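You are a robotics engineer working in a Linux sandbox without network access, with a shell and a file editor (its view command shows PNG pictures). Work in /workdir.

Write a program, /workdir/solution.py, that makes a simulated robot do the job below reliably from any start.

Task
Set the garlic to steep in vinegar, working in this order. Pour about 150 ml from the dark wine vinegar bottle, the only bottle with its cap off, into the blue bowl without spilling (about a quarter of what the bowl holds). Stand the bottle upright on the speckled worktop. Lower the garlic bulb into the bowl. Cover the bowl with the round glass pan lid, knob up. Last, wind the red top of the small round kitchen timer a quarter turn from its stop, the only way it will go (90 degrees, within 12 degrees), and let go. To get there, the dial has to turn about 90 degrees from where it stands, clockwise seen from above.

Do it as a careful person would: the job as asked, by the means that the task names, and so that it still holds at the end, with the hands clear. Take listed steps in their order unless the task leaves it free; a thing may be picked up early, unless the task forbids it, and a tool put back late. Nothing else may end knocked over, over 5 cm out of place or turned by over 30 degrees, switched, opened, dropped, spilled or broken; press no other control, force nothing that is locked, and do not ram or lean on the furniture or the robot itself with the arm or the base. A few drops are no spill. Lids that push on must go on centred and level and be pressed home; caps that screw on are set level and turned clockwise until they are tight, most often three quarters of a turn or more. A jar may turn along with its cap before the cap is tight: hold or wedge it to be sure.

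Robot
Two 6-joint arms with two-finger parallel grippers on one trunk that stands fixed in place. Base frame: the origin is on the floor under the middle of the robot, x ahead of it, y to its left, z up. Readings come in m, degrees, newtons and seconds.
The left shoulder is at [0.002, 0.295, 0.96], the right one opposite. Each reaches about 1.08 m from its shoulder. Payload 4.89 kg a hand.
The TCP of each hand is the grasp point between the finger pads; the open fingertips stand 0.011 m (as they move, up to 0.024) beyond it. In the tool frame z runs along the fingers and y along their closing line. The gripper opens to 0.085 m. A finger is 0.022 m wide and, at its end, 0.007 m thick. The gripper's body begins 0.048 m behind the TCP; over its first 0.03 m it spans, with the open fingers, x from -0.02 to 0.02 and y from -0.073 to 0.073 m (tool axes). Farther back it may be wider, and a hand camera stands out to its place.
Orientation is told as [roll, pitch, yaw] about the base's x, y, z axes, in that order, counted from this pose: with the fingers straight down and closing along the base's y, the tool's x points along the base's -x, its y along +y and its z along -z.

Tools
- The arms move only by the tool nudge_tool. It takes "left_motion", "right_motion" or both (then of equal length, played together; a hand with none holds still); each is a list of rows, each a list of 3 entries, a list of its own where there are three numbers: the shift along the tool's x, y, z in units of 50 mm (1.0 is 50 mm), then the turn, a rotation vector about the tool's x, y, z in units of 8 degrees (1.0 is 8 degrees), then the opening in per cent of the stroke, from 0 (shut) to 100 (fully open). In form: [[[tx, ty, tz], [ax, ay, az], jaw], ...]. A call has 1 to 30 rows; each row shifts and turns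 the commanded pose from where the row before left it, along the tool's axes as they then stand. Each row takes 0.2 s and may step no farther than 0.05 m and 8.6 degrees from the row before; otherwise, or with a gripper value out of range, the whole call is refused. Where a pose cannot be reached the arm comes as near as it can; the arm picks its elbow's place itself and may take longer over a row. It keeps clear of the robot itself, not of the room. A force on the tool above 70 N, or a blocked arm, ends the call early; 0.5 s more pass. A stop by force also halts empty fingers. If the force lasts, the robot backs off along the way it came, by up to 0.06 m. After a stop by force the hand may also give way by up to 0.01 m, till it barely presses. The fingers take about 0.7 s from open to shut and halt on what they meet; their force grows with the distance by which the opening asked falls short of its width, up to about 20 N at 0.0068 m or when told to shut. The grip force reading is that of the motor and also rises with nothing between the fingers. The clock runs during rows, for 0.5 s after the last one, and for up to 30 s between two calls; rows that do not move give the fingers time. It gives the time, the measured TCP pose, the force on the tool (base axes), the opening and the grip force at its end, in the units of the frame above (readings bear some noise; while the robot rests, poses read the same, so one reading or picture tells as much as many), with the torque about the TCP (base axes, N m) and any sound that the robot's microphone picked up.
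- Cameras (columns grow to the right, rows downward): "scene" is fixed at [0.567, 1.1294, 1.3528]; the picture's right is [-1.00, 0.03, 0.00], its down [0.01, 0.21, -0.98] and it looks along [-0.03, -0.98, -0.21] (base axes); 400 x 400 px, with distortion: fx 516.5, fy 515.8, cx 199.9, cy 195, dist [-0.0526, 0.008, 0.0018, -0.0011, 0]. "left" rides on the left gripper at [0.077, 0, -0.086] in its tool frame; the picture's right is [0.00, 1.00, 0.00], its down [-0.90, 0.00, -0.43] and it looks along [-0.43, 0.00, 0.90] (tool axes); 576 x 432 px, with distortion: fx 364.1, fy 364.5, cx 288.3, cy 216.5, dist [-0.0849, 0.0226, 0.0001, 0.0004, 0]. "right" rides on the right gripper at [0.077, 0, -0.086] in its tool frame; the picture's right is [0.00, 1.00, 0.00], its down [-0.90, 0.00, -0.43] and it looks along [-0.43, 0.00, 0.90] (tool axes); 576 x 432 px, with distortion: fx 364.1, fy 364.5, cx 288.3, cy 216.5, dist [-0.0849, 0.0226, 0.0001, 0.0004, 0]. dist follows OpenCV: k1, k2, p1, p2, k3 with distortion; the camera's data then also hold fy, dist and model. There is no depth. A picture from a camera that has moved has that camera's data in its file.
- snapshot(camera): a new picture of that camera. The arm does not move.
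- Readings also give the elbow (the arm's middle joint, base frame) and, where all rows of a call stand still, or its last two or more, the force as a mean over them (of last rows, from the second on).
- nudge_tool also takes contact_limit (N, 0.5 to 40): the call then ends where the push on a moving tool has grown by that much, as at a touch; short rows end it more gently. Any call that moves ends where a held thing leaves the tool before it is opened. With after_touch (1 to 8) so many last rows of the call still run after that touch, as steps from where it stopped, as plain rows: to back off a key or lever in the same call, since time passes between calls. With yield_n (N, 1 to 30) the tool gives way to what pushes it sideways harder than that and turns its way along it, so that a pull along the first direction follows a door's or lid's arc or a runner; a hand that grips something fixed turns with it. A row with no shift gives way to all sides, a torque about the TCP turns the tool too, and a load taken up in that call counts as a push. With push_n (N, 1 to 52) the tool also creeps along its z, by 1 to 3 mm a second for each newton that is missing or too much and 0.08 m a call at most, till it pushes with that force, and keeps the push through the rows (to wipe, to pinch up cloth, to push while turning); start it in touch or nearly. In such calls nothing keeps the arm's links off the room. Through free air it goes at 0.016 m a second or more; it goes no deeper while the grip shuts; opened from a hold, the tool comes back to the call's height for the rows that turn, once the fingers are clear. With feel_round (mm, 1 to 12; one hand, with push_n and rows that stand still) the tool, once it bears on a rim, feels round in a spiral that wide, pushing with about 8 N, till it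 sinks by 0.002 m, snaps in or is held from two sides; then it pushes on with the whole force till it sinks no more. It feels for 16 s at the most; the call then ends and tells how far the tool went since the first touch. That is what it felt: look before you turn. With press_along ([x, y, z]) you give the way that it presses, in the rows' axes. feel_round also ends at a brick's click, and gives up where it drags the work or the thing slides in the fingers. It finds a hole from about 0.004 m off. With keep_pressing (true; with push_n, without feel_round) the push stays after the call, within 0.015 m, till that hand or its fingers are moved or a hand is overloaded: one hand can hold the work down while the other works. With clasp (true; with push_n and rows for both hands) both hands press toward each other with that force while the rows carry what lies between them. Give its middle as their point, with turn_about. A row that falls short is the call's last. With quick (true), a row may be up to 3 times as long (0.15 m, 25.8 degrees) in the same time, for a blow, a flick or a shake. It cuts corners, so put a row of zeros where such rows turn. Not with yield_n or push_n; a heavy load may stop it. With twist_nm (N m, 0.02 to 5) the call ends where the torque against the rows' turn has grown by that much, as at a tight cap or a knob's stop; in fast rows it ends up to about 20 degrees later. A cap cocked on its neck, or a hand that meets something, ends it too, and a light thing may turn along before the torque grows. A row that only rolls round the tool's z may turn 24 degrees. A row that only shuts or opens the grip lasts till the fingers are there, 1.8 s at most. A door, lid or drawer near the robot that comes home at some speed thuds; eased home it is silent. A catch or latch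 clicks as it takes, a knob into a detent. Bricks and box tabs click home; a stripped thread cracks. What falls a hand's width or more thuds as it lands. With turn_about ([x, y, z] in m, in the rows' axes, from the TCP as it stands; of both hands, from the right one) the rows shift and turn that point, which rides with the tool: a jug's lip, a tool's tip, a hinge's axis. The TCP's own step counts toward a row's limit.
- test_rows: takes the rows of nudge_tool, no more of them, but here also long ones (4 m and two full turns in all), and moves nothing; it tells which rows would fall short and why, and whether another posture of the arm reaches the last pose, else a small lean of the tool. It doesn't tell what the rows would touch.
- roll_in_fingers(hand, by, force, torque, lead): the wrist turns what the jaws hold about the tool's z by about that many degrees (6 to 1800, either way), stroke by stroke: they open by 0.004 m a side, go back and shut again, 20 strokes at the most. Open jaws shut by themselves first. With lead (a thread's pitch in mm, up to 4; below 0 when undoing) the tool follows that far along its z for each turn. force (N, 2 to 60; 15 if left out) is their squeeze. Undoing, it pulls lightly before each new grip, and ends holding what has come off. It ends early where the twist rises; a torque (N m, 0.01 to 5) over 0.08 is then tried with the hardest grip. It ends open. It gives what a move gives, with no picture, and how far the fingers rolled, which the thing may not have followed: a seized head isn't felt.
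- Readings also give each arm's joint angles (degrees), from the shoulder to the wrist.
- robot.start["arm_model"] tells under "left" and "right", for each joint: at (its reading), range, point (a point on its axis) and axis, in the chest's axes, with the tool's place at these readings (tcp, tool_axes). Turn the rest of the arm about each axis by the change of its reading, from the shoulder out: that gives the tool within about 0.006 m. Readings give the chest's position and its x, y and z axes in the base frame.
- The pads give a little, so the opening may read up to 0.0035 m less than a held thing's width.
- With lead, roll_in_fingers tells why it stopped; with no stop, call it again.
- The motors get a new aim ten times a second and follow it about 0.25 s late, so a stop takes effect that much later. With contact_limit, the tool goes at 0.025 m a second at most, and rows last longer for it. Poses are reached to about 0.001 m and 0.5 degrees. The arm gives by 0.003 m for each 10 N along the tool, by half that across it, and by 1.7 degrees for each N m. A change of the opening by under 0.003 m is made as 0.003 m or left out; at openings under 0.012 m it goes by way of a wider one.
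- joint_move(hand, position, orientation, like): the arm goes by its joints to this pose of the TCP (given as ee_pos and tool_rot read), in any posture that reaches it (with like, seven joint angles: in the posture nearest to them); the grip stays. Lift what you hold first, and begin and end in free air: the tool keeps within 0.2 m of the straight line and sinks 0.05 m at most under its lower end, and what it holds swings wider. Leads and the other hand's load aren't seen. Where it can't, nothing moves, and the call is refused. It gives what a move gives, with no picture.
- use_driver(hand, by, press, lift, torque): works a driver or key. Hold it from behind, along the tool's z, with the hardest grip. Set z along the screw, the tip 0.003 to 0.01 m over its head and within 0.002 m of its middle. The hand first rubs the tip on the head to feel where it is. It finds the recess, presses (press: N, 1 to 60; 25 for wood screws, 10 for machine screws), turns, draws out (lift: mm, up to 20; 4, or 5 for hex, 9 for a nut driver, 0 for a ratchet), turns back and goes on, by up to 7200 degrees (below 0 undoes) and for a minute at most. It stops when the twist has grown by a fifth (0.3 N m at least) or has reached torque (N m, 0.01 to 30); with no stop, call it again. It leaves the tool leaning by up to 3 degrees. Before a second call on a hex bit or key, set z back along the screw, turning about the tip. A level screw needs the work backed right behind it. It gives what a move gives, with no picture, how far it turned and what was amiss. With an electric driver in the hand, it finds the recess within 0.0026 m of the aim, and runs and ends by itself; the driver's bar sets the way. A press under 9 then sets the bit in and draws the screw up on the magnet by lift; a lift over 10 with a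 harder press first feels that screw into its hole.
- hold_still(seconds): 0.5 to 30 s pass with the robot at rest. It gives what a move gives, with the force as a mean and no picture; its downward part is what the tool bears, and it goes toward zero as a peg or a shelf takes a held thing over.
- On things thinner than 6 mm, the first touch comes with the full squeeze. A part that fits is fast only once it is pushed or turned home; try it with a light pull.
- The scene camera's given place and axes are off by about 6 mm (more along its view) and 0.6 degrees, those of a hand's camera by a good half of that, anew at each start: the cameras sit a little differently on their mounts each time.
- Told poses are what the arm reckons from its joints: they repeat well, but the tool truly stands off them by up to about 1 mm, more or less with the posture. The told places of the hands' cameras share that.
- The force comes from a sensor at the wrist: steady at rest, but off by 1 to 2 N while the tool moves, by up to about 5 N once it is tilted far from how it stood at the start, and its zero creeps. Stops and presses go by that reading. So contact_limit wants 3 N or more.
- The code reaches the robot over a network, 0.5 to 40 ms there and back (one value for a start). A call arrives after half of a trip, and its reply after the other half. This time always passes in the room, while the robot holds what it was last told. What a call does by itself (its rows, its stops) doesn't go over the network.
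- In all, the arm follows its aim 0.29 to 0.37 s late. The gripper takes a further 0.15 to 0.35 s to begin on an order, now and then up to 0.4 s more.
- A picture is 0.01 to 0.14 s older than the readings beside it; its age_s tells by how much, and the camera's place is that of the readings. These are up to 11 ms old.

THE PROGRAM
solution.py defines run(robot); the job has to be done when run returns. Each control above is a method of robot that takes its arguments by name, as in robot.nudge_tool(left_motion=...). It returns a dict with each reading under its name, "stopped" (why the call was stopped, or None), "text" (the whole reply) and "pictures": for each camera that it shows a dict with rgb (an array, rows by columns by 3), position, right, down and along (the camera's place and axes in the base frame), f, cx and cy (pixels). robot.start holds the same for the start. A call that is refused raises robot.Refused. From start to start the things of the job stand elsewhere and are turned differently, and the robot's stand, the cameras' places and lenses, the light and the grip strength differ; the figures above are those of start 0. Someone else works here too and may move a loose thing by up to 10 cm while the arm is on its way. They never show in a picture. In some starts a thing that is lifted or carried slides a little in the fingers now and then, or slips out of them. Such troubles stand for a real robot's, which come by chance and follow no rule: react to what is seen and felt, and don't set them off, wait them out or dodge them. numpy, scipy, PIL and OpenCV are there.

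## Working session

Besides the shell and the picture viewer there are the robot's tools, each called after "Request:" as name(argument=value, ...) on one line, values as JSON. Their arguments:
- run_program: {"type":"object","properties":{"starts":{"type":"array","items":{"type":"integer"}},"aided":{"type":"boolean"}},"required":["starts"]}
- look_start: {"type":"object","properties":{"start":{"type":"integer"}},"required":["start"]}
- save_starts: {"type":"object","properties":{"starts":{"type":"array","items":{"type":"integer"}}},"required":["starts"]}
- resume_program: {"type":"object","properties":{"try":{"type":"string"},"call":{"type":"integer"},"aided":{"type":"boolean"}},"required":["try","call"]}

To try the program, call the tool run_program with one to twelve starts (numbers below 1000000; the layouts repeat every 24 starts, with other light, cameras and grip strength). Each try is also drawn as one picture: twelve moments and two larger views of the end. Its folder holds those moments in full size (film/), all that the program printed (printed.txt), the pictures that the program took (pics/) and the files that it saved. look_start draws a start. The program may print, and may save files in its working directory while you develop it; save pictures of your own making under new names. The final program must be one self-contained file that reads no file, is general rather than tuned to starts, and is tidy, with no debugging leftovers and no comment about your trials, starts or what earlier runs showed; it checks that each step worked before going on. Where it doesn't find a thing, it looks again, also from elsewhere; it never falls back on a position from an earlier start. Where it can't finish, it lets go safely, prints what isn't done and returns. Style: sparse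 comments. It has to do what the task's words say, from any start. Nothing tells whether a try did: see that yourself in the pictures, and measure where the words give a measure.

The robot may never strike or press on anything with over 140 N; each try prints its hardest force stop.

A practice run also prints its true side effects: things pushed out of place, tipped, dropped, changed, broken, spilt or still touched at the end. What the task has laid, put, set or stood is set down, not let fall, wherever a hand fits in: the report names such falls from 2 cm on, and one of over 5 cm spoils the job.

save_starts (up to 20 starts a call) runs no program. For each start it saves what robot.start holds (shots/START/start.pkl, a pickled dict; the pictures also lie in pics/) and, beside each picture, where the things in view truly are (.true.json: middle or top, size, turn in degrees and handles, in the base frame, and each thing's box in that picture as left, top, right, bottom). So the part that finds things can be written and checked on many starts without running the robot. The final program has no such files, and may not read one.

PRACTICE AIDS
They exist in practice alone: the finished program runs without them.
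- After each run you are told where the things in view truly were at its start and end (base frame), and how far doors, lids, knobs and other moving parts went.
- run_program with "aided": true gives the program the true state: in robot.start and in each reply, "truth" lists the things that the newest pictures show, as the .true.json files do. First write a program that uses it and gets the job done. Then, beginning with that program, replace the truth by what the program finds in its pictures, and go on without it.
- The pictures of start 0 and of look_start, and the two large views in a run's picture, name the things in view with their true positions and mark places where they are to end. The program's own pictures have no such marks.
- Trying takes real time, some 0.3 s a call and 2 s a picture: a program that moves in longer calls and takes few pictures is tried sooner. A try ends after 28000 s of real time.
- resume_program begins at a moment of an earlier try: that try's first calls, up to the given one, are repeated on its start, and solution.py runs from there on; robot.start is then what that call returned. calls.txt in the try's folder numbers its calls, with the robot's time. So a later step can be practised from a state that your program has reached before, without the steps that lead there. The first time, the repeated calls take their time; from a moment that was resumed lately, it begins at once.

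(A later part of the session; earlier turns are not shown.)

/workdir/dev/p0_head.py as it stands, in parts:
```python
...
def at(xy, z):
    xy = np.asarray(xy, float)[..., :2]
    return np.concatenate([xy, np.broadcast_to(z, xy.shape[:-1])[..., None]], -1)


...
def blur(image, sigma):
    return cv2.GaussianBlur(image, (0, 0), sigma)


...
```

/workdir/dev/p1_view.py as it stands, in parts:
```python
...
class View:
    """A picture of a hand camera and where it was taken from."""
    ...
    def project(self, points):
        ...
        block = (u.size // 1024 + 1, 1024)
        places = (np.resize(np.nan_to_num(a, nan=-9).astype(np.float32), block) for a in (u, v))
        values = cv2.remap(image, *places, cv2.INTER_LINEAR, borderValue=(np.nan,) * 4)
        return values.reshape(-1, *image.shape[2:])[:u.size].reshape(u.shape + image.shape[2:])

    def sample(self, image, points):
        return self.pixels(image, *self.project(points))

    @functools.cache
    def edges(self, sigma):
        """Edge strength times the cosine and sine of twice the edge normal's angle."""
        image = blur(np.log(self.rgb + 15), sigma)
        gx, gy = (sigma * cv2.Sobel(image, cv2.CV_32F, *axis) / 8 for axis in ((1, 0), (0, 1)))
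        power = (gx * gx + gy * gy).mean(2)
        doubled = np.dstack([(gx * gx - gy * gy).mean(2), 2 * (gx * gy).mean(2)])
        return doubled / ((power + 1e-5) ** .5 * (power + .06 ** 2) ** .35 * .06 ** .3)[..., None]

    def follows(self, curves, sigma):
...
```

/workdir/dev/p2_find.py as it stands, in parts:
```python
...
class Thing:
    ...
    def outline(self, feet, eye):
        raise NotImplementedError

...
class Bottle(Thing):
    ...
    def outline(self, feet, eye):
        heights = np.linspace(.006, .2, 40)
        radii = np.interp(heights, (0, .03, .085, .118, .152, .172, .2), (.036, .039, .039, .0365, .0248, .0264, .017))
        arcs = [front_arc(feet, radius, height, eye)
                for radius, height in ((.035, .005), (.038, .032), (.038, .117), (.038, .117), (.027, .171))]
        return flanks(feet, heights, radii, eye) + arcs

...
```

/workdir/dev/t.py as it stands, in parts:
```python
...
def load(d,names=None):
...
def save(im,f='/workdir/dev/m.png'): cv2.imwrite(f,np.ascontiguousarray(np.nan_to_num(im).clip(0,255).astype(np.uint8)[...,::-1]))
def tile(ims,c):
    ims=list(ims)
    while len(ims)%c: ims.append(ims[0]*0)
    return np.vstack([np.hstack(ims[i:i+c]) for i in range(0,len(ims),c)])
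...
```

Request:
run_program(starts=[1,5,10,3], aided=true)

```text
start 1: the program ran to its end; ended at 306 s after 183 calls; force stops 0; side effects: none; picture: runs/008_start1/film.png
truly, at the start (base frame, m): wine vinegar bottle middle [0.759, 0.11, 1.071], turned -88.0 degrees; cereal bowl middle [0.56, -0.14, 0.979], turned -90.0 degrees; corner worktop top [0.68, -0.24, 0.945], turned -90.0 degrees; garlic bulb middle [0.657, 0.054, 0.973], turned 155.0 degrees; saucepan lid middle [0.486, 0.07, 0.974], turned -160.0 degrees; dial middle [0.423, -0.326, 0.993], turned to 0.0 degrees (shut 0.0, open 355.0); mixer lid middle [0.72, -0.37, 1.26], turned -90.0 degrees; kitchen timer middle [0.423, -0.326, 0.962], turned -25.0 degrees; mixer jug middle [0.667, -0.37, 1.129], turned -90.0 degrees; mixer dial middle [0.529, -0.43, 0.989], turned to 0.0 degrees (shut 0.0, open 90.0); jug mixer plug middle [0.47, -0.628, 1.1], turned 180.0 degrees; jug mixer middle [0.694, -0.37, 1.101], turned -90.0 degrees
truly, at the end (base frame, m): wine vinegar bottle middle [0.747, 0.061, 1.071], turned -72.0 degrees; cereal bowl middle [0.56, -0.14, 0.979], turned -90.0 degrees; corner worktop top [0.68, -0.24, 0.945], turned -90.0 degrees; garlic bulb middle [0.559, -0.141, 0.981], turned 135.0 degrees; saucepan lid middle [0.561, -0.141, 1.042], turned 147.0 degrees; dial middle [0.423, -0.327, 0.993], turned to 88.6 degrees (shut 0.0, open 355.0); jug mixer plug middle [0.47, -0.628, 1.1], turned 180.0 degrees; mixer lid middle [0.72, -0.37, 1.26], turned -90.0 degrees; mixer jug middle [0.667, -0.37, 1.129], turned -90.0 degrees; mixer dial middle [0.529, -0.43, 0.989], turned to 0.0 degrees (shut 0.0, open 90.0); kitchen timer middle [0.423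, -0.327, 0.962], turned -27.0 degrees; jug mixer cord middle [0.523, -0.584, 0.972]; jug mixer middle [0.694, -0.37, 1.101], turned -90.0 degrees
truly, parts that move: dial turns from 0 (shut) to 355 (open) degrees: 0 at the start, 0 to 89.3 on the way, 88.6 at the end; mixer dial turns from 0 (shut) to 90 (open) degrees: 0 at the start, 0 to 0 on the way, 0 at the end; back small ring knob turns from 0 (shut) to 150 (open) degrees: 0 at the start, 0 to 0 on the way, 0 at the end; back large ring knob turns from 0 (shut) to 150 (open) degrees: 0 at the start, 0 to 0 on the way, 0 at the end; front small ring knob turns from 0 (shut) to 150 (open) degrees: 0 at the start, 0 to 0 on the way, 0 at the end; top corner unit drawer slides from 0 (shut) to 475 (open) mm: 0 at the start, 0 to 0 on the way, 0 at the end; oven temperature dial turns from 0 (shut) to 260 (open) degrees: 0 at the start, 0 to 0 on the way, 0 at the end; second corner unit drawer slides from 0 (shut) to 475 (open) mm: 0 at the start, 0 to 0 on the way, 0 at the end
9532] moved 0.0 TRUE [0.56, -0.141, 0.981] 0 
[144] garlic in bowl [ 0.5612 -0.1426  0.9532]
[144] route left 103 gap 0.058 ends [0.058  0.0934] len 0.22 zmax 1.116
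[146] spot lid 1 0.78 [0.4876 0.0685 0.9452] moved 1.9 TRUE [0.486, 0.07, 0.974] 0 
[147] grasp lid gap 0.0592 q [ 25.   5. 109. 124.  89.  -5.] TRUE [0.486, 0.07, 0.974] 0 
[149]   opening 0.0408 F [-0.7  0.9  2.4] off [-0.5969 -0.0946  0.3828]
[150]   lifted 0.0408 F [ 0.2  0.4 -3.4] M [-0.06 -0.01 -0.01] TRUE [0.486, 0.07, 0.986] 0 
[151] route left 86 gap 0.015 ends [0.0482 0.015 ] len 0.29 zmax 1.117
[153] spot bowl 1 0.42 [ 0.5608 -0.1411  0.9452] moved 1.6 TRUE [0.56, -0.14, 0.979] 0 
[153] route left 79 gap 0.0145 ends [0.0145 0.0493] len 0.12 zmax 1.139
[155] route left 99 gap 0.05 ends [0.05   0.0543] len 0.09 zmax 1.14
[157] spot bowl 2 0.46 [ 0.5616 -0.1426  0.9452] moved 0.4 TRUE [0.56, -0.14, 0.979] 0 
[157] route left 98 gap 0.0308 ends [0.0538 0.0509] len 0.11 zmax 1.22
[159] spot bowl 3 0.46 [ 0.5616 -0.1426  0.9452] moved 0.4 TRUE [0.56, -0.14, 0.979] 0 
[159] route left 72 gap 0.0278 ends [0.0502 0.0285] len 0.12 zmax 1.22
[161] spot bowl 4 0.44 [ 0.5608 -0.1426  0.9452] moved 0.4 TRUE [0.56, -0.14, 0.979] 0 
[161] route left 52 gap 0.0287 ends [0.0293 0.0444] len 0.12 zmax 1.22
[163] spot bowl 4 0.5 [ 0.5604 -0.1426  0.9452] moved 0.8 TRUE [0.56, -0.14, 0.979] 0 
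[163] route left 61 gap 0.0406 ends [0.0442 0.0962] len 0.14 zmax 1.233
[165] spot bowl 4 0.57 [ 0.5604 -0.1433  0.9452] moved 1.1 TRUE [0.56, -0.14, 0.979] 0 
[165] route left 85 gap 0.014 ends [0.096 0.014] len 0.17 zmax 1.221
[167] spot bowl 1 0.41 [ 0.5608 -0.1418  0.9452] moved 1.6 TRUE [0.56, -0.14, 0.979] 0 
[168] set down lid True above 0.0114 F [ 0.3  0.3 -1.5]
[171] spot lid 1 0.62 [ 0.5613 -0.1438  1.0132] moved 1.9 TRUE [0.561, -0.141, 1.042] 0 
[171] route left 103 gap 0.0406 ends [0.0814 0.105 ] len 0.44 zmax 1.28
[172] route right 103 gap 0.0612 ends [0.0749 0.0612] len 0.22 zmax 1.29
[174] spot timer 1 0.81 [ 0.4226 -0.3265  0.9452] moved 0.6 TRUE [0.423, -0.326, 0.993] None 0.0
[175] grasp timer gap 0.0549 q [ -6. -17. 125. 108.  90. -56.] TRUE [0.423, -0.326, 0.993] None 0.0
[177]   opening 0.0621 F [ 0.7  0.  -0.1] off [-0.3    -0.5     0.3613]
[180] wound None 91.00003679948775 0 244 F [0.  0.1 7.6] M [0.06 0.24 0.02] TRUE [0.423, -0.327, 0.993] None 89.3
[182] route right 103 gap 0.0644 ends [0.0647 0.0744] len 0.22 zmax 1.29
Done: about 152 ml poured, timer wound by 91 degrees
cpu 52 calls 183

start 5: the program did not end by itself; ended at 189 s after 144 calls; force stops 0; side effects: none; picture: runs/008_start5/film.png
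truly, at the start (base frame, m): wine vinegar bottle middle [0.72, 0.119, 1.071], turned 18.0 degrees; cereal bowl middle [0.56, -0.14, 0.979], turned -90.0 degrees; garlic bulb middle [0.762, 0.025, 0.973], turned -90.0 degrees; saucepan lid middle [0.477, 0.051, 0.974], turned 172.0 degrees; dial middle [0.417, -0.38, 0.993], turned to 0.0 degrees (shut 0.0, open 355.0); mixer lid middle [0.72, -0.37, 1.26], turned -90.0 degrees; mixer jug middle [0.668, -0.37, 1.129], turned -90.0 degrees; mixer dial middle [0.529, -0.43, 0.989], turned to 0.0 degrees (shut 0.0, open 90.0); kitchen timer middle [0.417, -0.38, 0.962], turned 50.0 degrees; jug mixer plug middle [0.47, -0.628, 1.1], turned -180.0 degrees; back large ring knob middle [0.39, 0.195, 0.872], turned to 0.0 degrees (shut 0.0, open 150.0); jug mixer middle [0.694, -0.37, 1.101], turned -90.0 degrees; bicarbonate lid middle [0.728, -0.05, 1.061], turned -162.0 degrees; jug mixer cord middle [0.523, -0.584, 0.972]; back small ring knob middle [0.39, 0.31, 0.872], turned to 0.0 degrees (shut 0.0, open 150.0); walnut oil bottle cap middle [0.822, 0.01, 1.195], turned -134.0 degrees
truly, at the end (base frame, m): wine vinegar bottle middle [0.622, 0.059, 1.071], turned 29.0 degrees; cereal bowl middle [0.56, -0.14, 0.979], turned -90.0 degrees; garlic bulb middle [0.762, 0.025, 0.973], turned -90.0 degrees; saucepan lid middle [0.477, 0.051, 0.974], turned 172.0 degrees; dial middle [0.417, -0.38, 0.993], turned to 0.0 degrees (shut 0.0, open 355.0); back large ring knob middle [0.39, 0.195, 0.872], turned to 0.0 degrees (shut 0.0, open 150.0); jug mixer plug middle [0.47, -0.628, 1.1], turned -180.0 degrees; mixer lid middle [0.72, -0.37, 1.26], turned -90.0 degrees; bicarbonate lid middle [0.728, -0.05, 1.061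], turned -162.0 degrees; mixer jug middle [0.668, -0.37, 1.129], turned -90.0 degrees; mixer dial middle [0.529, -0.43, 0.989], turned to 0.0 degrees (shut 0.0, open 90.0); kitchen timer middle [0.417, -0.38, 0.962], turned 50.0 degrees; bicarbonate tub middle [0.728, -0.05, 1.004], turned -162.0 degrees; wine vinegar bottle cap middle [0.72, -0.18, 0.954], turned -90.0 degrees; jug mixer cord middle [0.523, -0.584, 0.972]; walnut oil bottle middle [0.822, 0.01, 1.075], turned -134.0 degrees
truly, parts that move: dial turns from 0 (shut) to 355 (open) degrees: 0 at the start, 0 to 0 on the way, 0 at the end; mixer dial turns from 0 (shut) to 90 (open) degrees: 0 at the start, 0 to 0 on the way, 0 at the end; back large ring knob turns from 0 (shut) to 150 (open) degrees: 0 at the start, 0 to 0 on the way, 0 at the end; back small ring knob turns from 0 (shut) to 150 (open) degrees: 0 at the start, 0 to 0 on the way, 0 at the end; front small ring knob turns from 0 (shut) to 150 (open) degrees: 0 at the start, 0 to 0 on the way, 0 at the end; oven temperature dial turns from 0 (shut) to 260 (open) degrees: 0 at the start, 0 to 0 on the way, 0 at the end
23.6 flow 0.0 t 120.2 rim 0.61
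[102]   tilt 83.1 ml 128.2 flow 5.2 t 121.1 rim 0.62
[104]   tilt 83.1 ml 134.5 flow 6.3 t 122.1 rim 0.64
[106]   tilt 83.0 ml 140.9 flow 7.1 t 123.0 rim 0.62
[108]   tilt 82.9 ml 140.9 flow 0.0 t 124.0 rim 0.66
[110]   tilt 83.3 ml 145.8 flow 5.4 t 124.9 rim 0.65
[113] poured 157.4148675692369 F [ 0.1  1.9 -7.5]
[113] route right 103 gap 0.0415 ends [0.051 0.076] len 0.21 zmax 1.29
[114] stand 111 [0.628  0.06   0.9451] cost 2.45 best before reach 2.35
[114] route left 103 gap 0.0363 ends [0.0363 0.0598] len 0.08 zmax 1.121
[116] set down bottle True above 0.005 F [ 0.5 -0.4 -5.7]
[119] spot bottle 1 0.24 [0.6298 0.0589 0.9451] moved 2.5 TRUE [0.622, 0.059, 1.071] 0 
[119] route left 103 gap 0.0154 ends [0.0154 0.032 ] len 0.14 zmax 1.084
[121] route left 69 gap 0.026 ends [0.0324 0.032 ] len 0.31 zmax 1.095
[123] spot bottle 2 0.13 [0.6909 0.0019 0.9451] moved 85.9 TRUE [0.622, 0.059, 1.071] 0 
[123] route left 41 gap 0.0311 ends [0.0311 0.1488] len 0.17 zmax 1.112
[125] spot bottle 3 0.11 [0.6221 0.0589 0.9451] moved 5.6 TRUE [0.622, 0.059, 1.071] 0 
[125] route left 66 gap 0.0656 ends [0.1486 0.0804] len 0.27 zmax 1.111
[127] spot bottle 4 0.15 [0.54   0.2989 0.9451] moved 254.5 TRUE [0.622, 0.059, 1.071] 0 
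[127] route left 103 gap 0.0802 ends [0.0802 0.1384] len 0.14 zmax 1.112
[129] spot bottle 4 0.15 [0.6243 0.0589 0.9451] moved 3.5 TRUE [0.622, 0.059, 1.071] 0 
[129] route left 103 gap 0.0687 ends [0.1385 0.069 ] len 0.2 zmax 1.112
[131] spot bottle 4 0.18 [0.6251 0.0596 0.9451] moved 2.5 TRUE [0.622, 0.059, 1.071] 0 
stand_bottle: the bottle cannot be found
[132] spot bottle 1 0.19 [0.6243 0.0608 0.9451] moved 3.4 TRUE [0.622, 0.059, 1.071] 0 
[132] route left 103 gap 0.0318 ends [0.0691 0.0318] len 0.27 zmax 1.076
[134] route left 84 gap 0.027 ends [0.0307 0.032 ] len 0.32 zmax 1.095
[136] spot bottle 2 0.13 [0.6916 0.0012 0.9451] moved 86.9 TRUE [0.622, 0.059, 1.071] 0 
[136] route left 55 gap 0.0322 ends [0.0322 0.1543] len 0.19 zmax 1.111
[138] spot bottle 3 0.14 [0.6221 0.0604 0.9451] moved 5.5 TRUE [0.622, 0.059, 1.071] 0 
[138] route left 83 gap 0.0753 ends [0.1537 0.0798] len 0.22 zmax 1.111
[140] spot bottle 4 0.15 [0.6224 0.06   0.9451] moved 5.2 TRUE [0.622, 0.059, 1.071] 0 
[140] route left 103 gap 0.0796 ends [0.0796 0.1372] len 0.09 zmax 1.112
[142] spot bottle 4 0.17 [0.6236 0.0593 0.9451] moved 4.1 TRUE [0.622, 0.059, 1.071] 0 
[142] route left 103 gap 0.0686 ends [0.137  0.0686] len 0.15 zmax 1.113

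start 10: the program ran to its end; ended at 298 s after 182 calls; force stops 0; side effects: none; picture: runs/008_start10/film.png
truly, at the start (base frame, m): wine vinegar bottle middle [0.854, 0.06, 1.071], turned -159.0 degrees; cereal bowl middle [0.64, -0.201, 0.979], turned 2.0 degrees; corner worktop top [0.73, -0.29, 0.945], turned -90.0 degrees; garlic bulb middle [0.721, -0.012, 0.973], turned 75.0 degrees; saucepan lid middle [0.562, 0.013, 0.974], turned -78.0 degrees; dial middle [0.477, -0.331, 0.993], turned to 0.0 degrees (shut 0.0, open 355.0); back large ring knob middle [0.44, 0.145, 0.872], turned to 0.0 degrees (shut 0.0, open 150.0); back small ring knob middle [0.44, 0.26, 0.872], turned to 0.0 degrees (shut 0.0, open 150.0); kitchen timer middle [0.477, -0.331, 0.962], turned 170.0 degrees
truly, at the end (base frame, m): wine vinegar bottle middle [0.82, 0.048, 1.071], turned -149.0 degrees; cereal bowl middle [0.64, -0.201, 0.979], turned 2.0 degrees; corner worktop top [0.73, -0.29, 0.945], turned -90.0 degrees; garlic bulb middle [0.642, -0.197, 0.981], turned 33.0 degrees; saucepan lid middle [0.64, -0.198, 1.042], turned -128.0 degrees; dial middle [0.477, -0.331, 0.993], turned to 90.3 degrees (shut 0.0, open 355.0); kitchen timer middle [0.477, -0.331, 0.962], turned 170.0 degrees; jug mixer plug middle [0.52, -0.678, 1.1], turned 180.0 degrees; mixer lid middle [0.77, -0.42, 1.26], turned -90.0 degrees; mixer dial middle [0.579, -0.48, 0.989], turned to 0.0 degrees (shut 0.0, open 90.0); mixer jug middle [0.717, -0.42, 1.129], turned -90.0 degrees; jug mixer cord middle [0.573, -0.634, 0.972]
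truly, parts that move: dial turns from 0 (shut) to 355 (open) degrees: 0 at the start, 0 to 91 on the way, 90.3 at the end; back large ring knob turns from 0 (shut) to 150 (open) degrees: 0 at the start, 0 to 0 on the way, 0 at the end; back small ring knob turns from 0 (shut) to 150 (open) degrees: 0 at the start, 0 to 0 on the way, 0 at the end; front small ring knob turns from 0 (shut) to 150 (open) degrees: 0 at the start, 0 to 0 on the way, 0 at the end; mixer dial turns from 0 (shut) to 90 (open) degrees: 0 at the start, 0 to 0 on the way, 0 at the end; top corner unit drawer slides from 0 (shut) to 475 (open) mm: 0 at the start, 0 to 0 on the way, 0 at the end; oven temperature dial turns from 0 (shut) to 260 (open) degrees: 0 at the start, 0 to 0 on the way, 0 at the end
.0518 ends [0.0617 0.0518] len 0.06 zmax 1.106
[140] route left 54 gap 0.0432 ends [0.0521 0.0432] len 0.13 zmax 1.096
[142] spot bowl 2 0.46 [ 0.6404 -0.2008  0.9449] moved 1.6 TRUE [0.64, -0.201, 0.979] 0 
[142] route left 63 gap 0.0422 ends [0.0422 0.1414] len 0.19 zmax 1.213
[144] spot bowl 3 0.53 [ 0.6404 -0.2008  0.9449] moved 1.6 TRUE [0.64, -0.201, 0.979] 0 
[144] route left 63 gap 0.0614 ends [0.1419 0.0614] len 0.16 zmax 1.213
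[146] spot bowl 1 0.23 [ 0.6427 -0.2027  0.9449] moved 3.0 TRUE [0.64, -0.201, 0.979] 0 
[148] set down garlic True above 0.0021 F [0.9 0.4 1.1]
[151] spot garlic 1 0.43 [ 0.6419 -0.1979  0.9529] moved 3.3 TRUE [0.642, -0.197, 0.981] 0 
[151] garlic in bowl [ 0.6419 -0.1979  0.9529]
[151] route left 68 gap 0.0586 ends [0.0586 0.0934] len 0.22 zmax 1.116
[153] spot lid 1 0.74 [0.562  0.0131 0.9449] moved 0.0 TRUE [0.562, 0.013, 0.974] 0 
[154] grasp lid gap 0.0592 q [ 27.  17.  94. 121.  89.  -3.] TRUE [0.562, 0.013, 0.974] 0 
[156]   opening 0.0406 F [0.7 0.2 0.9] off [0.7031 0.5054 0.7569]
[157]   lifted 0.0406 F [ 0.4 -0.7 -3.6] M [0.11 0.05 0.03] TRUE [0.562, 0.014, 0.985] 0 
[158] route left 35 gap 0.0028 ends [0.0508 0.0028] len 0.3 zmax 1.122
[160] spot bowl 1 0.47 [ 0.6396 -0.2     0.9449] moved 1.1 TRUE [0.64, -0.201, 0.979] 0 
[160] route left 27 gap 0.002 ends [0.002  0.0612] len 0.13 zmax 1.138
[162] route left 66 gap 0.0469 ends [0.062  0.0471] len 0.13 zmax 1.219
[164] spot bowl 2 0.58 [ 0.6404 -0.2008  0.9449] moved 0.0 TRUE [0.64, -0.201, 0.979] 0 
[164] route left 23 gap 0.0028 ends [0.0469 0.0028] len 0.17 zmax 1.219
[166] spot bowl 1 0.44 [ 0.6404 -0.2004  0.9449] moved 0.4 TRUE [0.64, -0.201, 0.979] 0 
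[167] set down lid True above -0.0002 F [-0.3 -0.2 -1.6]
[170] spot lid 1 0.71 [ 0.64   -0.1978  1.0129] moved 0.6 TRUE [0.64, -0.198, 1.042] 0 
[170] route left 1 gap -0.0026 ends [0.0673 0.154 ] len 0.56 zmax 1.299
[171] route right 103 gap 0.0579 ends [0.1329 0.0579] len 0.23 zmax 1.289
[173] spot timer 1 0.78 [ 0.4769 -0.3307  0.9449] moved 0.4 TRUE [0.477, -0.331, 0.993] None 0.0
[174] grasp timer gap 0.0347 q [ -6.  -9. 118. 110.  90. -56.] TRUE [0.477, -0.331, 0.993] None 0.0
[176]   opening 0.0616 F [0.3 0.1 0.2] off [ 0.3    -0.1     0.5354]
[179] wound None 91.00056039538563 0 None F [-0.6  0.4  7.7] M [0.02 0.1  0.03] TRUE [0.477, -0.331, 0.993] None 91.0
[181] route right 103 gap 0.0624 ends [0.0624 0.131 ] len 0.23 zmax 1.29
Done: about 147 ml poured, timer wound by 91 degrees
cpu 53 calls 182

start 3: the program ran to its end; ended at 281 s after 173 calls; force stops 0; side effects: none; picture: runs/008_start3/film.png
truly, at the start (base frame, m): wine vinegar bottle middle [0.804, 0.11, 1.071], turned -159.0 degrees; cereal bowl middle [0.485, -0.145, 0.979], turned 4.0 degrees; corner worktop top [0.68, -0.24, 0.945], turned -90.0 degrees; garlic bulb middle [0.762, 0.025, 0.973], turned -90.0 degrees; saucepan lid middle [0.5, 0.04, 0.974], turned -90.0 degrees; dial middle [0.443, -0.424, 0.993], turned to 0.0 degrees (shut 0.0, open 355.0); mixer lid middle [0.72, -0.37, 1.26], turned -90.0 degrees; mixer jug middle [0.668, -0.37, 1.129], turned -90.0 degrees; kitchen timer middle [0.443, -0.424, 0.962], turned -179.0 degrees
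truly, at the end (base frame, m): wine vinegar bottle middle [0.64, -0.108, 1.071], turned 171.0 degrees; cereal bowl middle [0.485, -0.145, 0.979], turned 4.0 degrees; corner worktop top [0.68, -0.24, 0.945], turned -90.0 degrees; garlic bulb middle [0.482, -0.142, 0.981], turned -79.0 degrees; saucepan lid middle [0.485, -0.146, 1.042], turned 10.0 degrees; dial middle [0.443, -0.425, 0.993], turned to 88.0 degrees (shut 0.0, open 355.0); jug mixer plug middle [0.47, -0.628, 1.1], turned -180.0 degrees; mixer lid middle [0.72, -0.37, 1.26], turned -90.0 degrees; mixer jug middle [0.668, -0.37, 1.129], turned -90.0 degrees; mixer dial middle [0.529, -0.43, 0.989], turned to 0.0 degrees (shut 0.0, open 90.0); kitchen timer middle [0.443, -0.425, 0.962], turned 179.0 degrees; jug mixer cord middle [0.523, -0.584, 0.972]; jug mixer middle [0.694, -0.37, 1.101], turned -90.0 degrees; cider vinegar bottle cap middle [0.876, 0.115, 1.166], turned -99.0 degrees
truly, parts that move: dial turns from 0 (shut) to 355 (open) degrees: 0 at the start, 0 to 88.8 on the way, 88 at the end; back large ring knob turns from 0 (shut) to 150 (open) degrees: 0 at the start, 0 to 0 on the way, 0 at the end; mixer dial turns from 0 (shut) to 90 (open) degrees: 0 at the start, 0 to 0 on the way, 0 at the end; back small ring knob turns from 0 (shut) to 150 (open) degrees: 0 at the start, 0 to 0 on the way, 0 at the end; top corner unit drawer slides from 0 (shut) to 475 (open) mm: 0 at the start, 0 to 0 on the way, 0 at the end; oven temperature dial turns from 0 (shut) to 260 (open) degrees: 0 at the start, 0 to 0 on the way, 0 at the end; second corner unit drawer slides from 0 (shut) to 475 (open) mm: 0 at the start, 0 to 0 on the way, 0 at the end
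UE [0.485, -0.145, 0.979] 0 
[131] route left 103 gap 0.0581 ends [0.1756 0.0581] len 0.16 zmax 1.213
[133] spot bowl 1 0.32 [ 0.4834 -0.1424  0.9448] moved 4.0 TRUE [0.485, -0.145, 0.979] 0 
[135] set down garlic True above 0.0022 F [-0.1  0.2  0.6]
[138] spot garlic 1 0.53 [ 0.4834 -0.1432  0.9528] moved 3.4 TRUE [0.482, -0.142, 0.981] 0 
[138] garlic in bowl [ 0.4834 -0.1432  0.9528]
[138] route left 103 gap 0.0592 ends [0.0592 0.0934] len 0.18 zmax 1.113
[140] spot lid 1 0.78 [0.5008 0.04   0.9448] moved 0.4 TRUE [0.5, 0.04, 0.974] 0 
[141] grasp lid gap 0.0592 q [ 27.   9. 105. 123.  90.  -3.] TRUE [0.5, 0.04, 0.974] 0 
[143]   opening 0.0405 F [-0.7  0.4  0.5] off [-0.0969  1.0054  0.3188]
[144]   lifted 0.0405 F [-0.6  0.2 -3.1] M [-0.03 -0.06  0.02] TRUE [0.501, 0.041, 0.986] 0 
[145] route left 103 gap 0.0231 ends [0.0295 0.031 ] len 0.33 zmax 1.146
[147] spot bowl 1 0.43 [ 0.4845 -0.1428  0.9448] moved 3.0 TRUE [0.485, -0.145, 0.979] 0 
[147] route left 101 gap 0.0313 ends [0.0313 0.0651] len 0.09 zmax 1.139
[149] route left 103 gap 0.0396 ends [0.0648 0.0396] len 0.15 zmax 1.179
[151] spot bowl 2 0.46 [ 0.486  -0.1454  0.9448] moved 0.0 TRUE [0.485, -0.145, 0.979] 0 
[151] route left 101 gap 0.0387 ends [0.0387 0.0804] len 0.2 zmax 1.179
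[153] spot bowl 3 0.48 [ 0.4864 -0.1454  0.9448] moved 0.4 TRUE [0.485, -0.145, 0.979] 0 
[153] route left 61 gap 0.0338 ends [0.0809 0.0338] len 0.07 zmax 1.179
[155] spot bowl 4 0.52 [ 0.4864 -0.145   0.9448] moved 0.6 TRUE [0.485, -0.145, 0.979] 0 
[155] route left 55 gap 0.0299 ends [0.0349 0.0299] len 0.07 zmax 1.139
[157] spot bowl 1 0.46 [ 0.4849 -0.1458  0.9448] moved 1.7 TRUE [0.485, -0.145, 0.979] 0 
[158] set down lid True above 0.0001 F [-0.7  0.3 -2.1]
[161] spot lid 1 0.65 [ 0.4858 -0.1451  1.0128] moved 0.8 TRUE [0.485, -0.146, 1.042] 0 
[161] route left 69 gap 0.073 ends [0.073 0.105] len 0.49 zmax 1.28
[162] route right 103 gap 0.0354 ends [0.0777 0.0354] len 0.21 zmax 1.291
[164] spot timer 1 0.72 [ 0.4424 -0.4247  0.9448] moved 0.8 TRUE [0.443, -0.424, 0.993] None 0.0
[165] grasp timer gap 0.0227 q [-21. -16. 124. 108.  90. -71.] TRUE [0.443, -0.424, 0.993] None 0.0
[167]   opening 0.0615 F [ 1.2 -0.3  1. ] off [ 0.5    -0.3     0.1973]
[170] wound None 90.99997476650711 0 None F [ 0.1 -1.8  6. ] M [0.05 0.18 0.03] TRUE [0.443, -0.425, 0.993] None 88.8
[172] route right 103 gap 0.0411 ends [0.0411 0.0767] len 0.21 zmax 1.29
Done: about 149 ml poured, timer wound by 91 degrees
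cpu 47 calls 173
```

```bash
cd /workdir; ls -la runs/008_start5 runs/008_start1 | cut -c20-; cat runs/008_start1/printed.txt | cut -c1-190 | head -75; tail -3 runs/008_start5/calls.txt; free -m
```

```text
 agent     4096 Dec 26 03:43 .
 agent     4096 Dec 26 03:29 ..
 agent     3902 Jan  1  1970 calls.txt
 agent     4096 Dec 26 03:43 film
 agent  1299488 Jan  1  1970 film.png
 agent 56488844 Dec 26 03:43 log.pk
 agent     4096 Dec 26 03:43 pics
 agent     7705 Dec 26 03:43 printed.txt
 agent    11618 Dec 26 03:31 room.png
 agent    64361 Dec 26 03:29 solution.py



 agent    4096 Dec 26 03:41 .
 agent    4096 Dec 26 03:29 ..
 agent    3011 Jan  1  1970 calls.txt
 agent    4096 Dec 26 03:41 film
 agent 1290945 Jan  1  1970 film.png
 agent    4096 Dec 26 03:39 pics
 agent    5473 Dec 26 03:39 printed.txt
 agent   13198 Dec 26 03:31 room.png
 agent   64361 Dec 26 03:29 solution.py
[29] survey bottle 0.41 [0.7585 0.1089 0.9452] TRUE [0.759, 0.11, 1.071] 0 
[29] survey bowl 0.71 [ 0.5604 -0.1411  0.9452] TRUE [0.56, -0.14, 0.979] 0 
[29] survey garlic 0.47 [0.6574 0.0531 0.9452] TRUE [0.657, 0.054, 0.973] 0 
[29] survey lid 0.79 [0.4861 0.0696 0.9452] TRUE [0.486, 0.07, 0.974] 0 
[29] survey timer 0.79 [ 0.4222 -0.3261  0.9452] TRUE [0.423, -0.326, 0.993] None 0.0
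[29] room 0.9452386948214765 {'left': array([-0.0023,  0.0052, -0.0013,  0.0006, -0.0007,  0.0021]), 'right': array([ 0.0009, -0.0014, -0.0015, -0.0029,  0.0038, -0.0029])}
[29] route right 103 gap 0.0384 ends [0.0743 0.0478] len 0.21 zmax 1.29
[31] spot bowl 1 0.63 [ 0.5597 -0.1419  0.9452] moved 1.1 TRUE [0.56, -0.14, 0.979] 0 
[31] route left 103 gap 0.071 ends [0.1017 0.0738] len 0.23 zmax 1.241
[33] spot bottle 1 0.49 [0.7589 0.1089 0.9452] moved 0.4 TRUE [0.759, 0.11, 1.071] 0 
[34] grasp bottle gap 0.0288 q [  9.  25.  83.  -2. -75.  -6.] TRUE [0.759, 0.11, 1.071] 0 
[36]   opening 0.0775 F [-0.7  1.2 -0.6] off [0.4126 0.0548 0.0613]
[37]   lifted 0.0775 F [ -0.7   1.2 -12.1] M [-0.12 -0.2  -0.08] TRUE [0.759, 0.109, 1.083] 0 
[37] pour plan -15.0 -0.01 0.0 gap 0.0188 [[  32.   15.   86.  -10. -106.    6.]
 [  39.   21.   95.   21. -133.  -77.]]
[37] route left 103 gap 0.0038 ends [0.0043 0.0356] len 0.34 zmax 1.119
[38] route right 103 gap 0.0479 ends [0.0479 0.0481] len 0.0 zmax 1.24
[40] spot bowl 1 0.6 [ 0.5593 -0.1419  0.9452] moved 0.4 TRUE [0.56, -0.14, 0.979] 0 
[42]   tilt 60.0 ml 0.0 flow 0.0 t 95.5 rim 0.52
[44]   tilt 61.5 ml 0.0 flow 0.0 t 96.5 rim 0.51
[46]   tilt 63.0 ml 0.0 flow 0.0 t 97.5 rim 0.57
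[48]   tilt 64.5 ml 0.0 flow 0.0 t 98.5 rim 0.57
[50]   tilt 66.0 ml 0.0 flow 0.0 t 99.6 rim 0.61
[52]   tilt 67.5 ml 0.0 flow 0.0 t 100.6 rim 0.53
[54]   tilt 69.0 ml 0.0 flow 0.0 t 101.6 rim 0.53
[56]   tilt 70.5 ml 0.0 flow 0.0 t 102.7 rim 0.55
[58]   tilt 72.0 ml 0.0 flow 0.0 t 103.7 rim 0.57
[60]   tilt 73.5 ml 0.0 flow 0.0 t 104.7 rim 0.51
[62]   tilt 75.0 ml 0.0 flow 0.0 t 105.7 rim 0.49
[64]   tilt 76.5 ml 0.0 flow 0.0 t 106.8 rim 0.6
[66]   tilt 78.0 ml 0.0 flow 0.0 t 107.8 rim 0.49
[68]   tilt 79.5 ml 11.2 flow 10.1 t 108.9 rim 0.49
[70]   tilt 79.6 ml 25.5 flow 14.3 t 109.9 rim 0.5
[72]   tilt 79.5 ml 37.8 flow 12.3 t 110.9 rim 0.52
[74]   tilt 79.4 ml 42.5 flow 4.3 t 112.0 rim 0.51
[76]   tilt 80.1 ml 48.2 flow 5.7 t 113.0 rim 0.49
[78]   tilt 80.6 ml 56.0 flow 7.1 t 114.1 rim 0.47
[80]   tilt 80.9 ml 61.5 flow 5.4 t 115.1 rim 0.47
[82]   tilt 81.5 ml 69.8 flow 8.4 t 116.1 rim 0.5
[84]   tilt 81.8 ml 78.7 flow 8.0 t 117.2 rim 0.46
[86]   tilt 82.1 ml 89.1 flow 10.4 t 118.2 rim 0.49
[88]   tilt 82.2 ml 94.5 flow 5.5 t 119.2 rim 0.49
[90]   tilt 82.7 ml 104.2 flow 8.8 t 120.3 rim 0.48
[92]   tilt 82.7 ml 116.0 flow 11.8 t 121.3 rim 0.51
[94]   tilt 82.3 ml 123.6 flow 7.6 t 122.3 rim 0.47
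[96]   tilt 82.1 ml 122.1 flow 0.0 t 123.4 rim 0.47
[98]   tilt 82.6 ml 125.1 flow 3.1 t 124.4 rim 0.45
[100]   tilt 82.7 ml 131.4 flow 6.2 t 125.4 rim 0.49
[102]   tilt 82.6 ml 131.4 flow 0.0 t 126.5 rim 0.54
[104]   tilt 83.0 ml 136.1 flow 4.7 t 127.5 rim 0.56
[106]   tilt 83.0 ml 144.2 flow 7.3 t 128.6 rim 0.57
[109] poured 152.39320592225607 F [ -0.8   1.4 -10.5]
[109] route right 103 gap 0.0381 ends [0.0476 0.0744] len 0.21 zmax 1.29
[110] stand 57 [0.748  0.06   0.9452] cost 0.77 best before reach 0.75
[110] route left 102 gap 0.0191 ends [0.0361 0.0198] len 0.26 zmax 1.146
[112] set down bottle True above 0.0084 F [-0.1  0.8 -7.9]
[115] spot bottle 1 0.32 [0.7473 0.0598 0.9452] moved 1.5 TRUE [0.747, 0.061, 1.071] 0 
[115] route left 103 gap 0.0703 ends [0.0703 0.1746] len 0.26 zmax 1.26
[118] route left 103 gap 0.0645 ends [0.105  0.0645] len 0.34 zmax 1.28
[120] spot garlic 1 0.44 [0.6593 0.0523 0.9452] moved 2.1 TRUE [0.657, 0.054, 0.973] 0 
[121] grasp garlic gap 0.022 q [ 21.  24.  90. 128.  90.   1.] TRUE [0.657, 0.054, 0.973] 0 
[123]   opening 0.0524 F [0.5 0.8 2.9] off [-0.054   0.3553  0.7286]
[124]   lifted 0.0524 F [ 0.2  0.8 -1.3] M [-0.09 -0.03 -0.03] TRUE [0.657, 0.054, 0.985] 0 
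[125] route left 101 gap 0.0423 ends [0.0423 0.0607] len 0.21 zmax 1.106
[127] spot bowl 1 0.42 [ 0.5603 -0.1408  0.9452] moved 1.5 TRUE [0.56, -0.14, 0.979] 0 
[127] route left 98 gap 0.0511 ends [0.061  0.0511] len 0.06 zmax 1.106
[129] route left 99 gap 0.0507 ends [0.0516 0.0509] len 0.13 zmax 1.097
[131] spot bowl 2 0.4 [ 0.561  -0.1419  0.9452] moved 1.7 TRUE [0.56, -0.14, 0.979] 0 
[131] route left 50 gap 0.0486 ends [0.0505 0.0486] len 0.07 zmax 1.099
[133] spot bowl 3 0.42 [ 0.5612 -0.1415  0.9452] moved 1.9 TRUE [0.56, -0.14, 0.979] 0 
[133] route left 46 gap 0.0492 ends [0.0492 0.0639] len 0.19 zmax 1.213
[135] spot bowl 4 0.5 [ 0.5608 -0.143   0.9452] moved 1.9 TRUE [0.56, -0.14, 0.979] 0 
[135] route left 103 gap 0.0605 ends [0.0633 0.1451] len 0.12 zmax 1.215
[137] spot bowl 4 0.54 [ 0.5612 -0.1426  0.9452] moved 2.0 TRUE [0.56, -0.14, 0.979] 0 
[137] route left 102 gap 0.0607 ends [0.1461 0.0607] len 0.16 zmax 1.214
142 185.2 s snapshot
143 188.8 s nudge_tool
144 188.8 s snapshot
               total        used        free      shared  buff/cache   available
Mem:            3984         340        3525          13         338        3643
Swap:              0           0           0
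```

View /workdir/runs/008_start5/film.png

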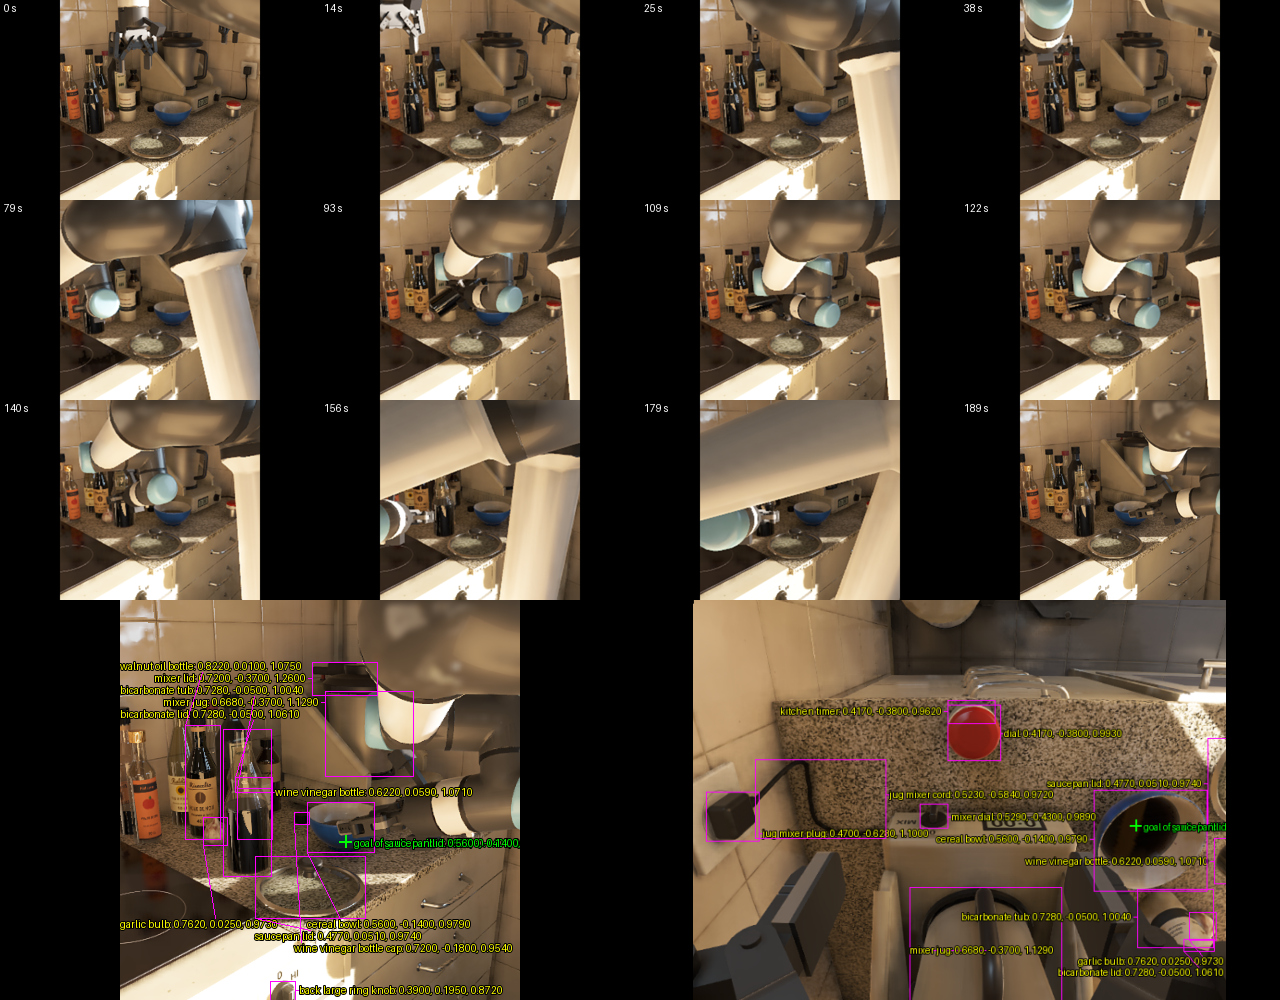

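```bash
cd /workdir/dev; wc -l p[0-9]_*.py | tail -8; cat >> t.py <<'E'
import re
NMS={'bottle':'wine vinegar bottle','bowl':'cereal bowl','lid':'saucepan lid','garlic':'garlic bulb','timer':'dial'}
def logviews(d,want=None):
    """{call number: View} of a dev run, with .truth (latest), .state; plus top."""
    txt=open(d+'/printed.txt').read(); l=[x for x in txt.split('\n') if '] room ' in x][0]
    top=float(l.split()[2]); m=eval(l[l.index('{'):],{'array':np.array})
    start,log=pickle.load(open(d+'/log.pk','rb')); st=dict(start); T={}; V={}
    for i,(n,k,o) in enumerate(log,1):
        for t in o.get('truth') or []: T[t['name']]=t
        if n=='snapshot':
            if want is None or i in want:
                h=k['camera']; V[i]=v=View(o['pictures'][h],h,st[h+'_opening'],m[h]); v.truth=dict(T); v.state=dict(st)
        else: st.update(o)
    return V,top
def spots(d,name):
    return [(int(x[1:x.index(']')]),np.array(re.findall(r'-?\d+\.\d*',x.split('[')[2].split(']')[0]),float)) for x in open(d+'/printed.txt') if f'] spot {name} ' in x]
def draw(v,curves,k=1):
    im=cv2.resize(255*(v.rgb/255)**.7,None,fx=k,fy=k,interpolation=cv2.INTER_CUBIC)
    for c in curves:
        for a,b in zip(*v.project(c.reshape(-1,3))):
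            if np.isfinite(a+b) and abs(a)<1000: cv2.circle(im,(int((a+.5)*k),int((b+.5)*k)),1,(0,255,0),-1)
    return im
E
python3 - <<'E'
s=open('p1_view.py').read()
s=s.replace("    @functools.cache\n    def edges(self, sigma):","    def edges(self, sigma):")
s=s.replace("        image = blur(np.log(self.rgb + 15), sigma)\n","        image = blur(np.log(self.rgb + np.float32(15)), sigma)\n")
open('p1_view.py','w').write(s)
E
cat > c14.py <<'E'
from t import *
ims=[]
for d,n,C in [('008_start1',[115],Bottle),('008_start3',None,Bottle),('008_start1',[40,127,153],Bowl),('008_start10',[146,160],Bowl)]:
    d='/workdir/runs/'+d; n=n or [spots(d,C.name)[-1][0]]
    V,top=logviews(d,n)
    for i in n: v=V[i]; ims.append(draw(v,C().outline(at(v.truth[NMS[C.name]]['centre'],top)[None],v.position)))
import glob
for f in sorted(glob.glob('/workdir/runs/008_start5/pics/*left.png'))[-11:-7:3]: ims.append(cv2.imread(f)[...,::-1].astype(np.float32))
save(tile(ims,3))
E
python3 c14.py; ls /workdir/runs/008_start5/pics | tail -5
```

```text
   89 p0_head.py
  151 p1_view.py
  192 p2_find.py
   67 p3_room.py
  153 p4_arm.py
  227 p5_plan.py
  372 p6_job.py
 1251 total
161_left.png
163_left.json
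163_left.png
166_left.json
166_left.png
```

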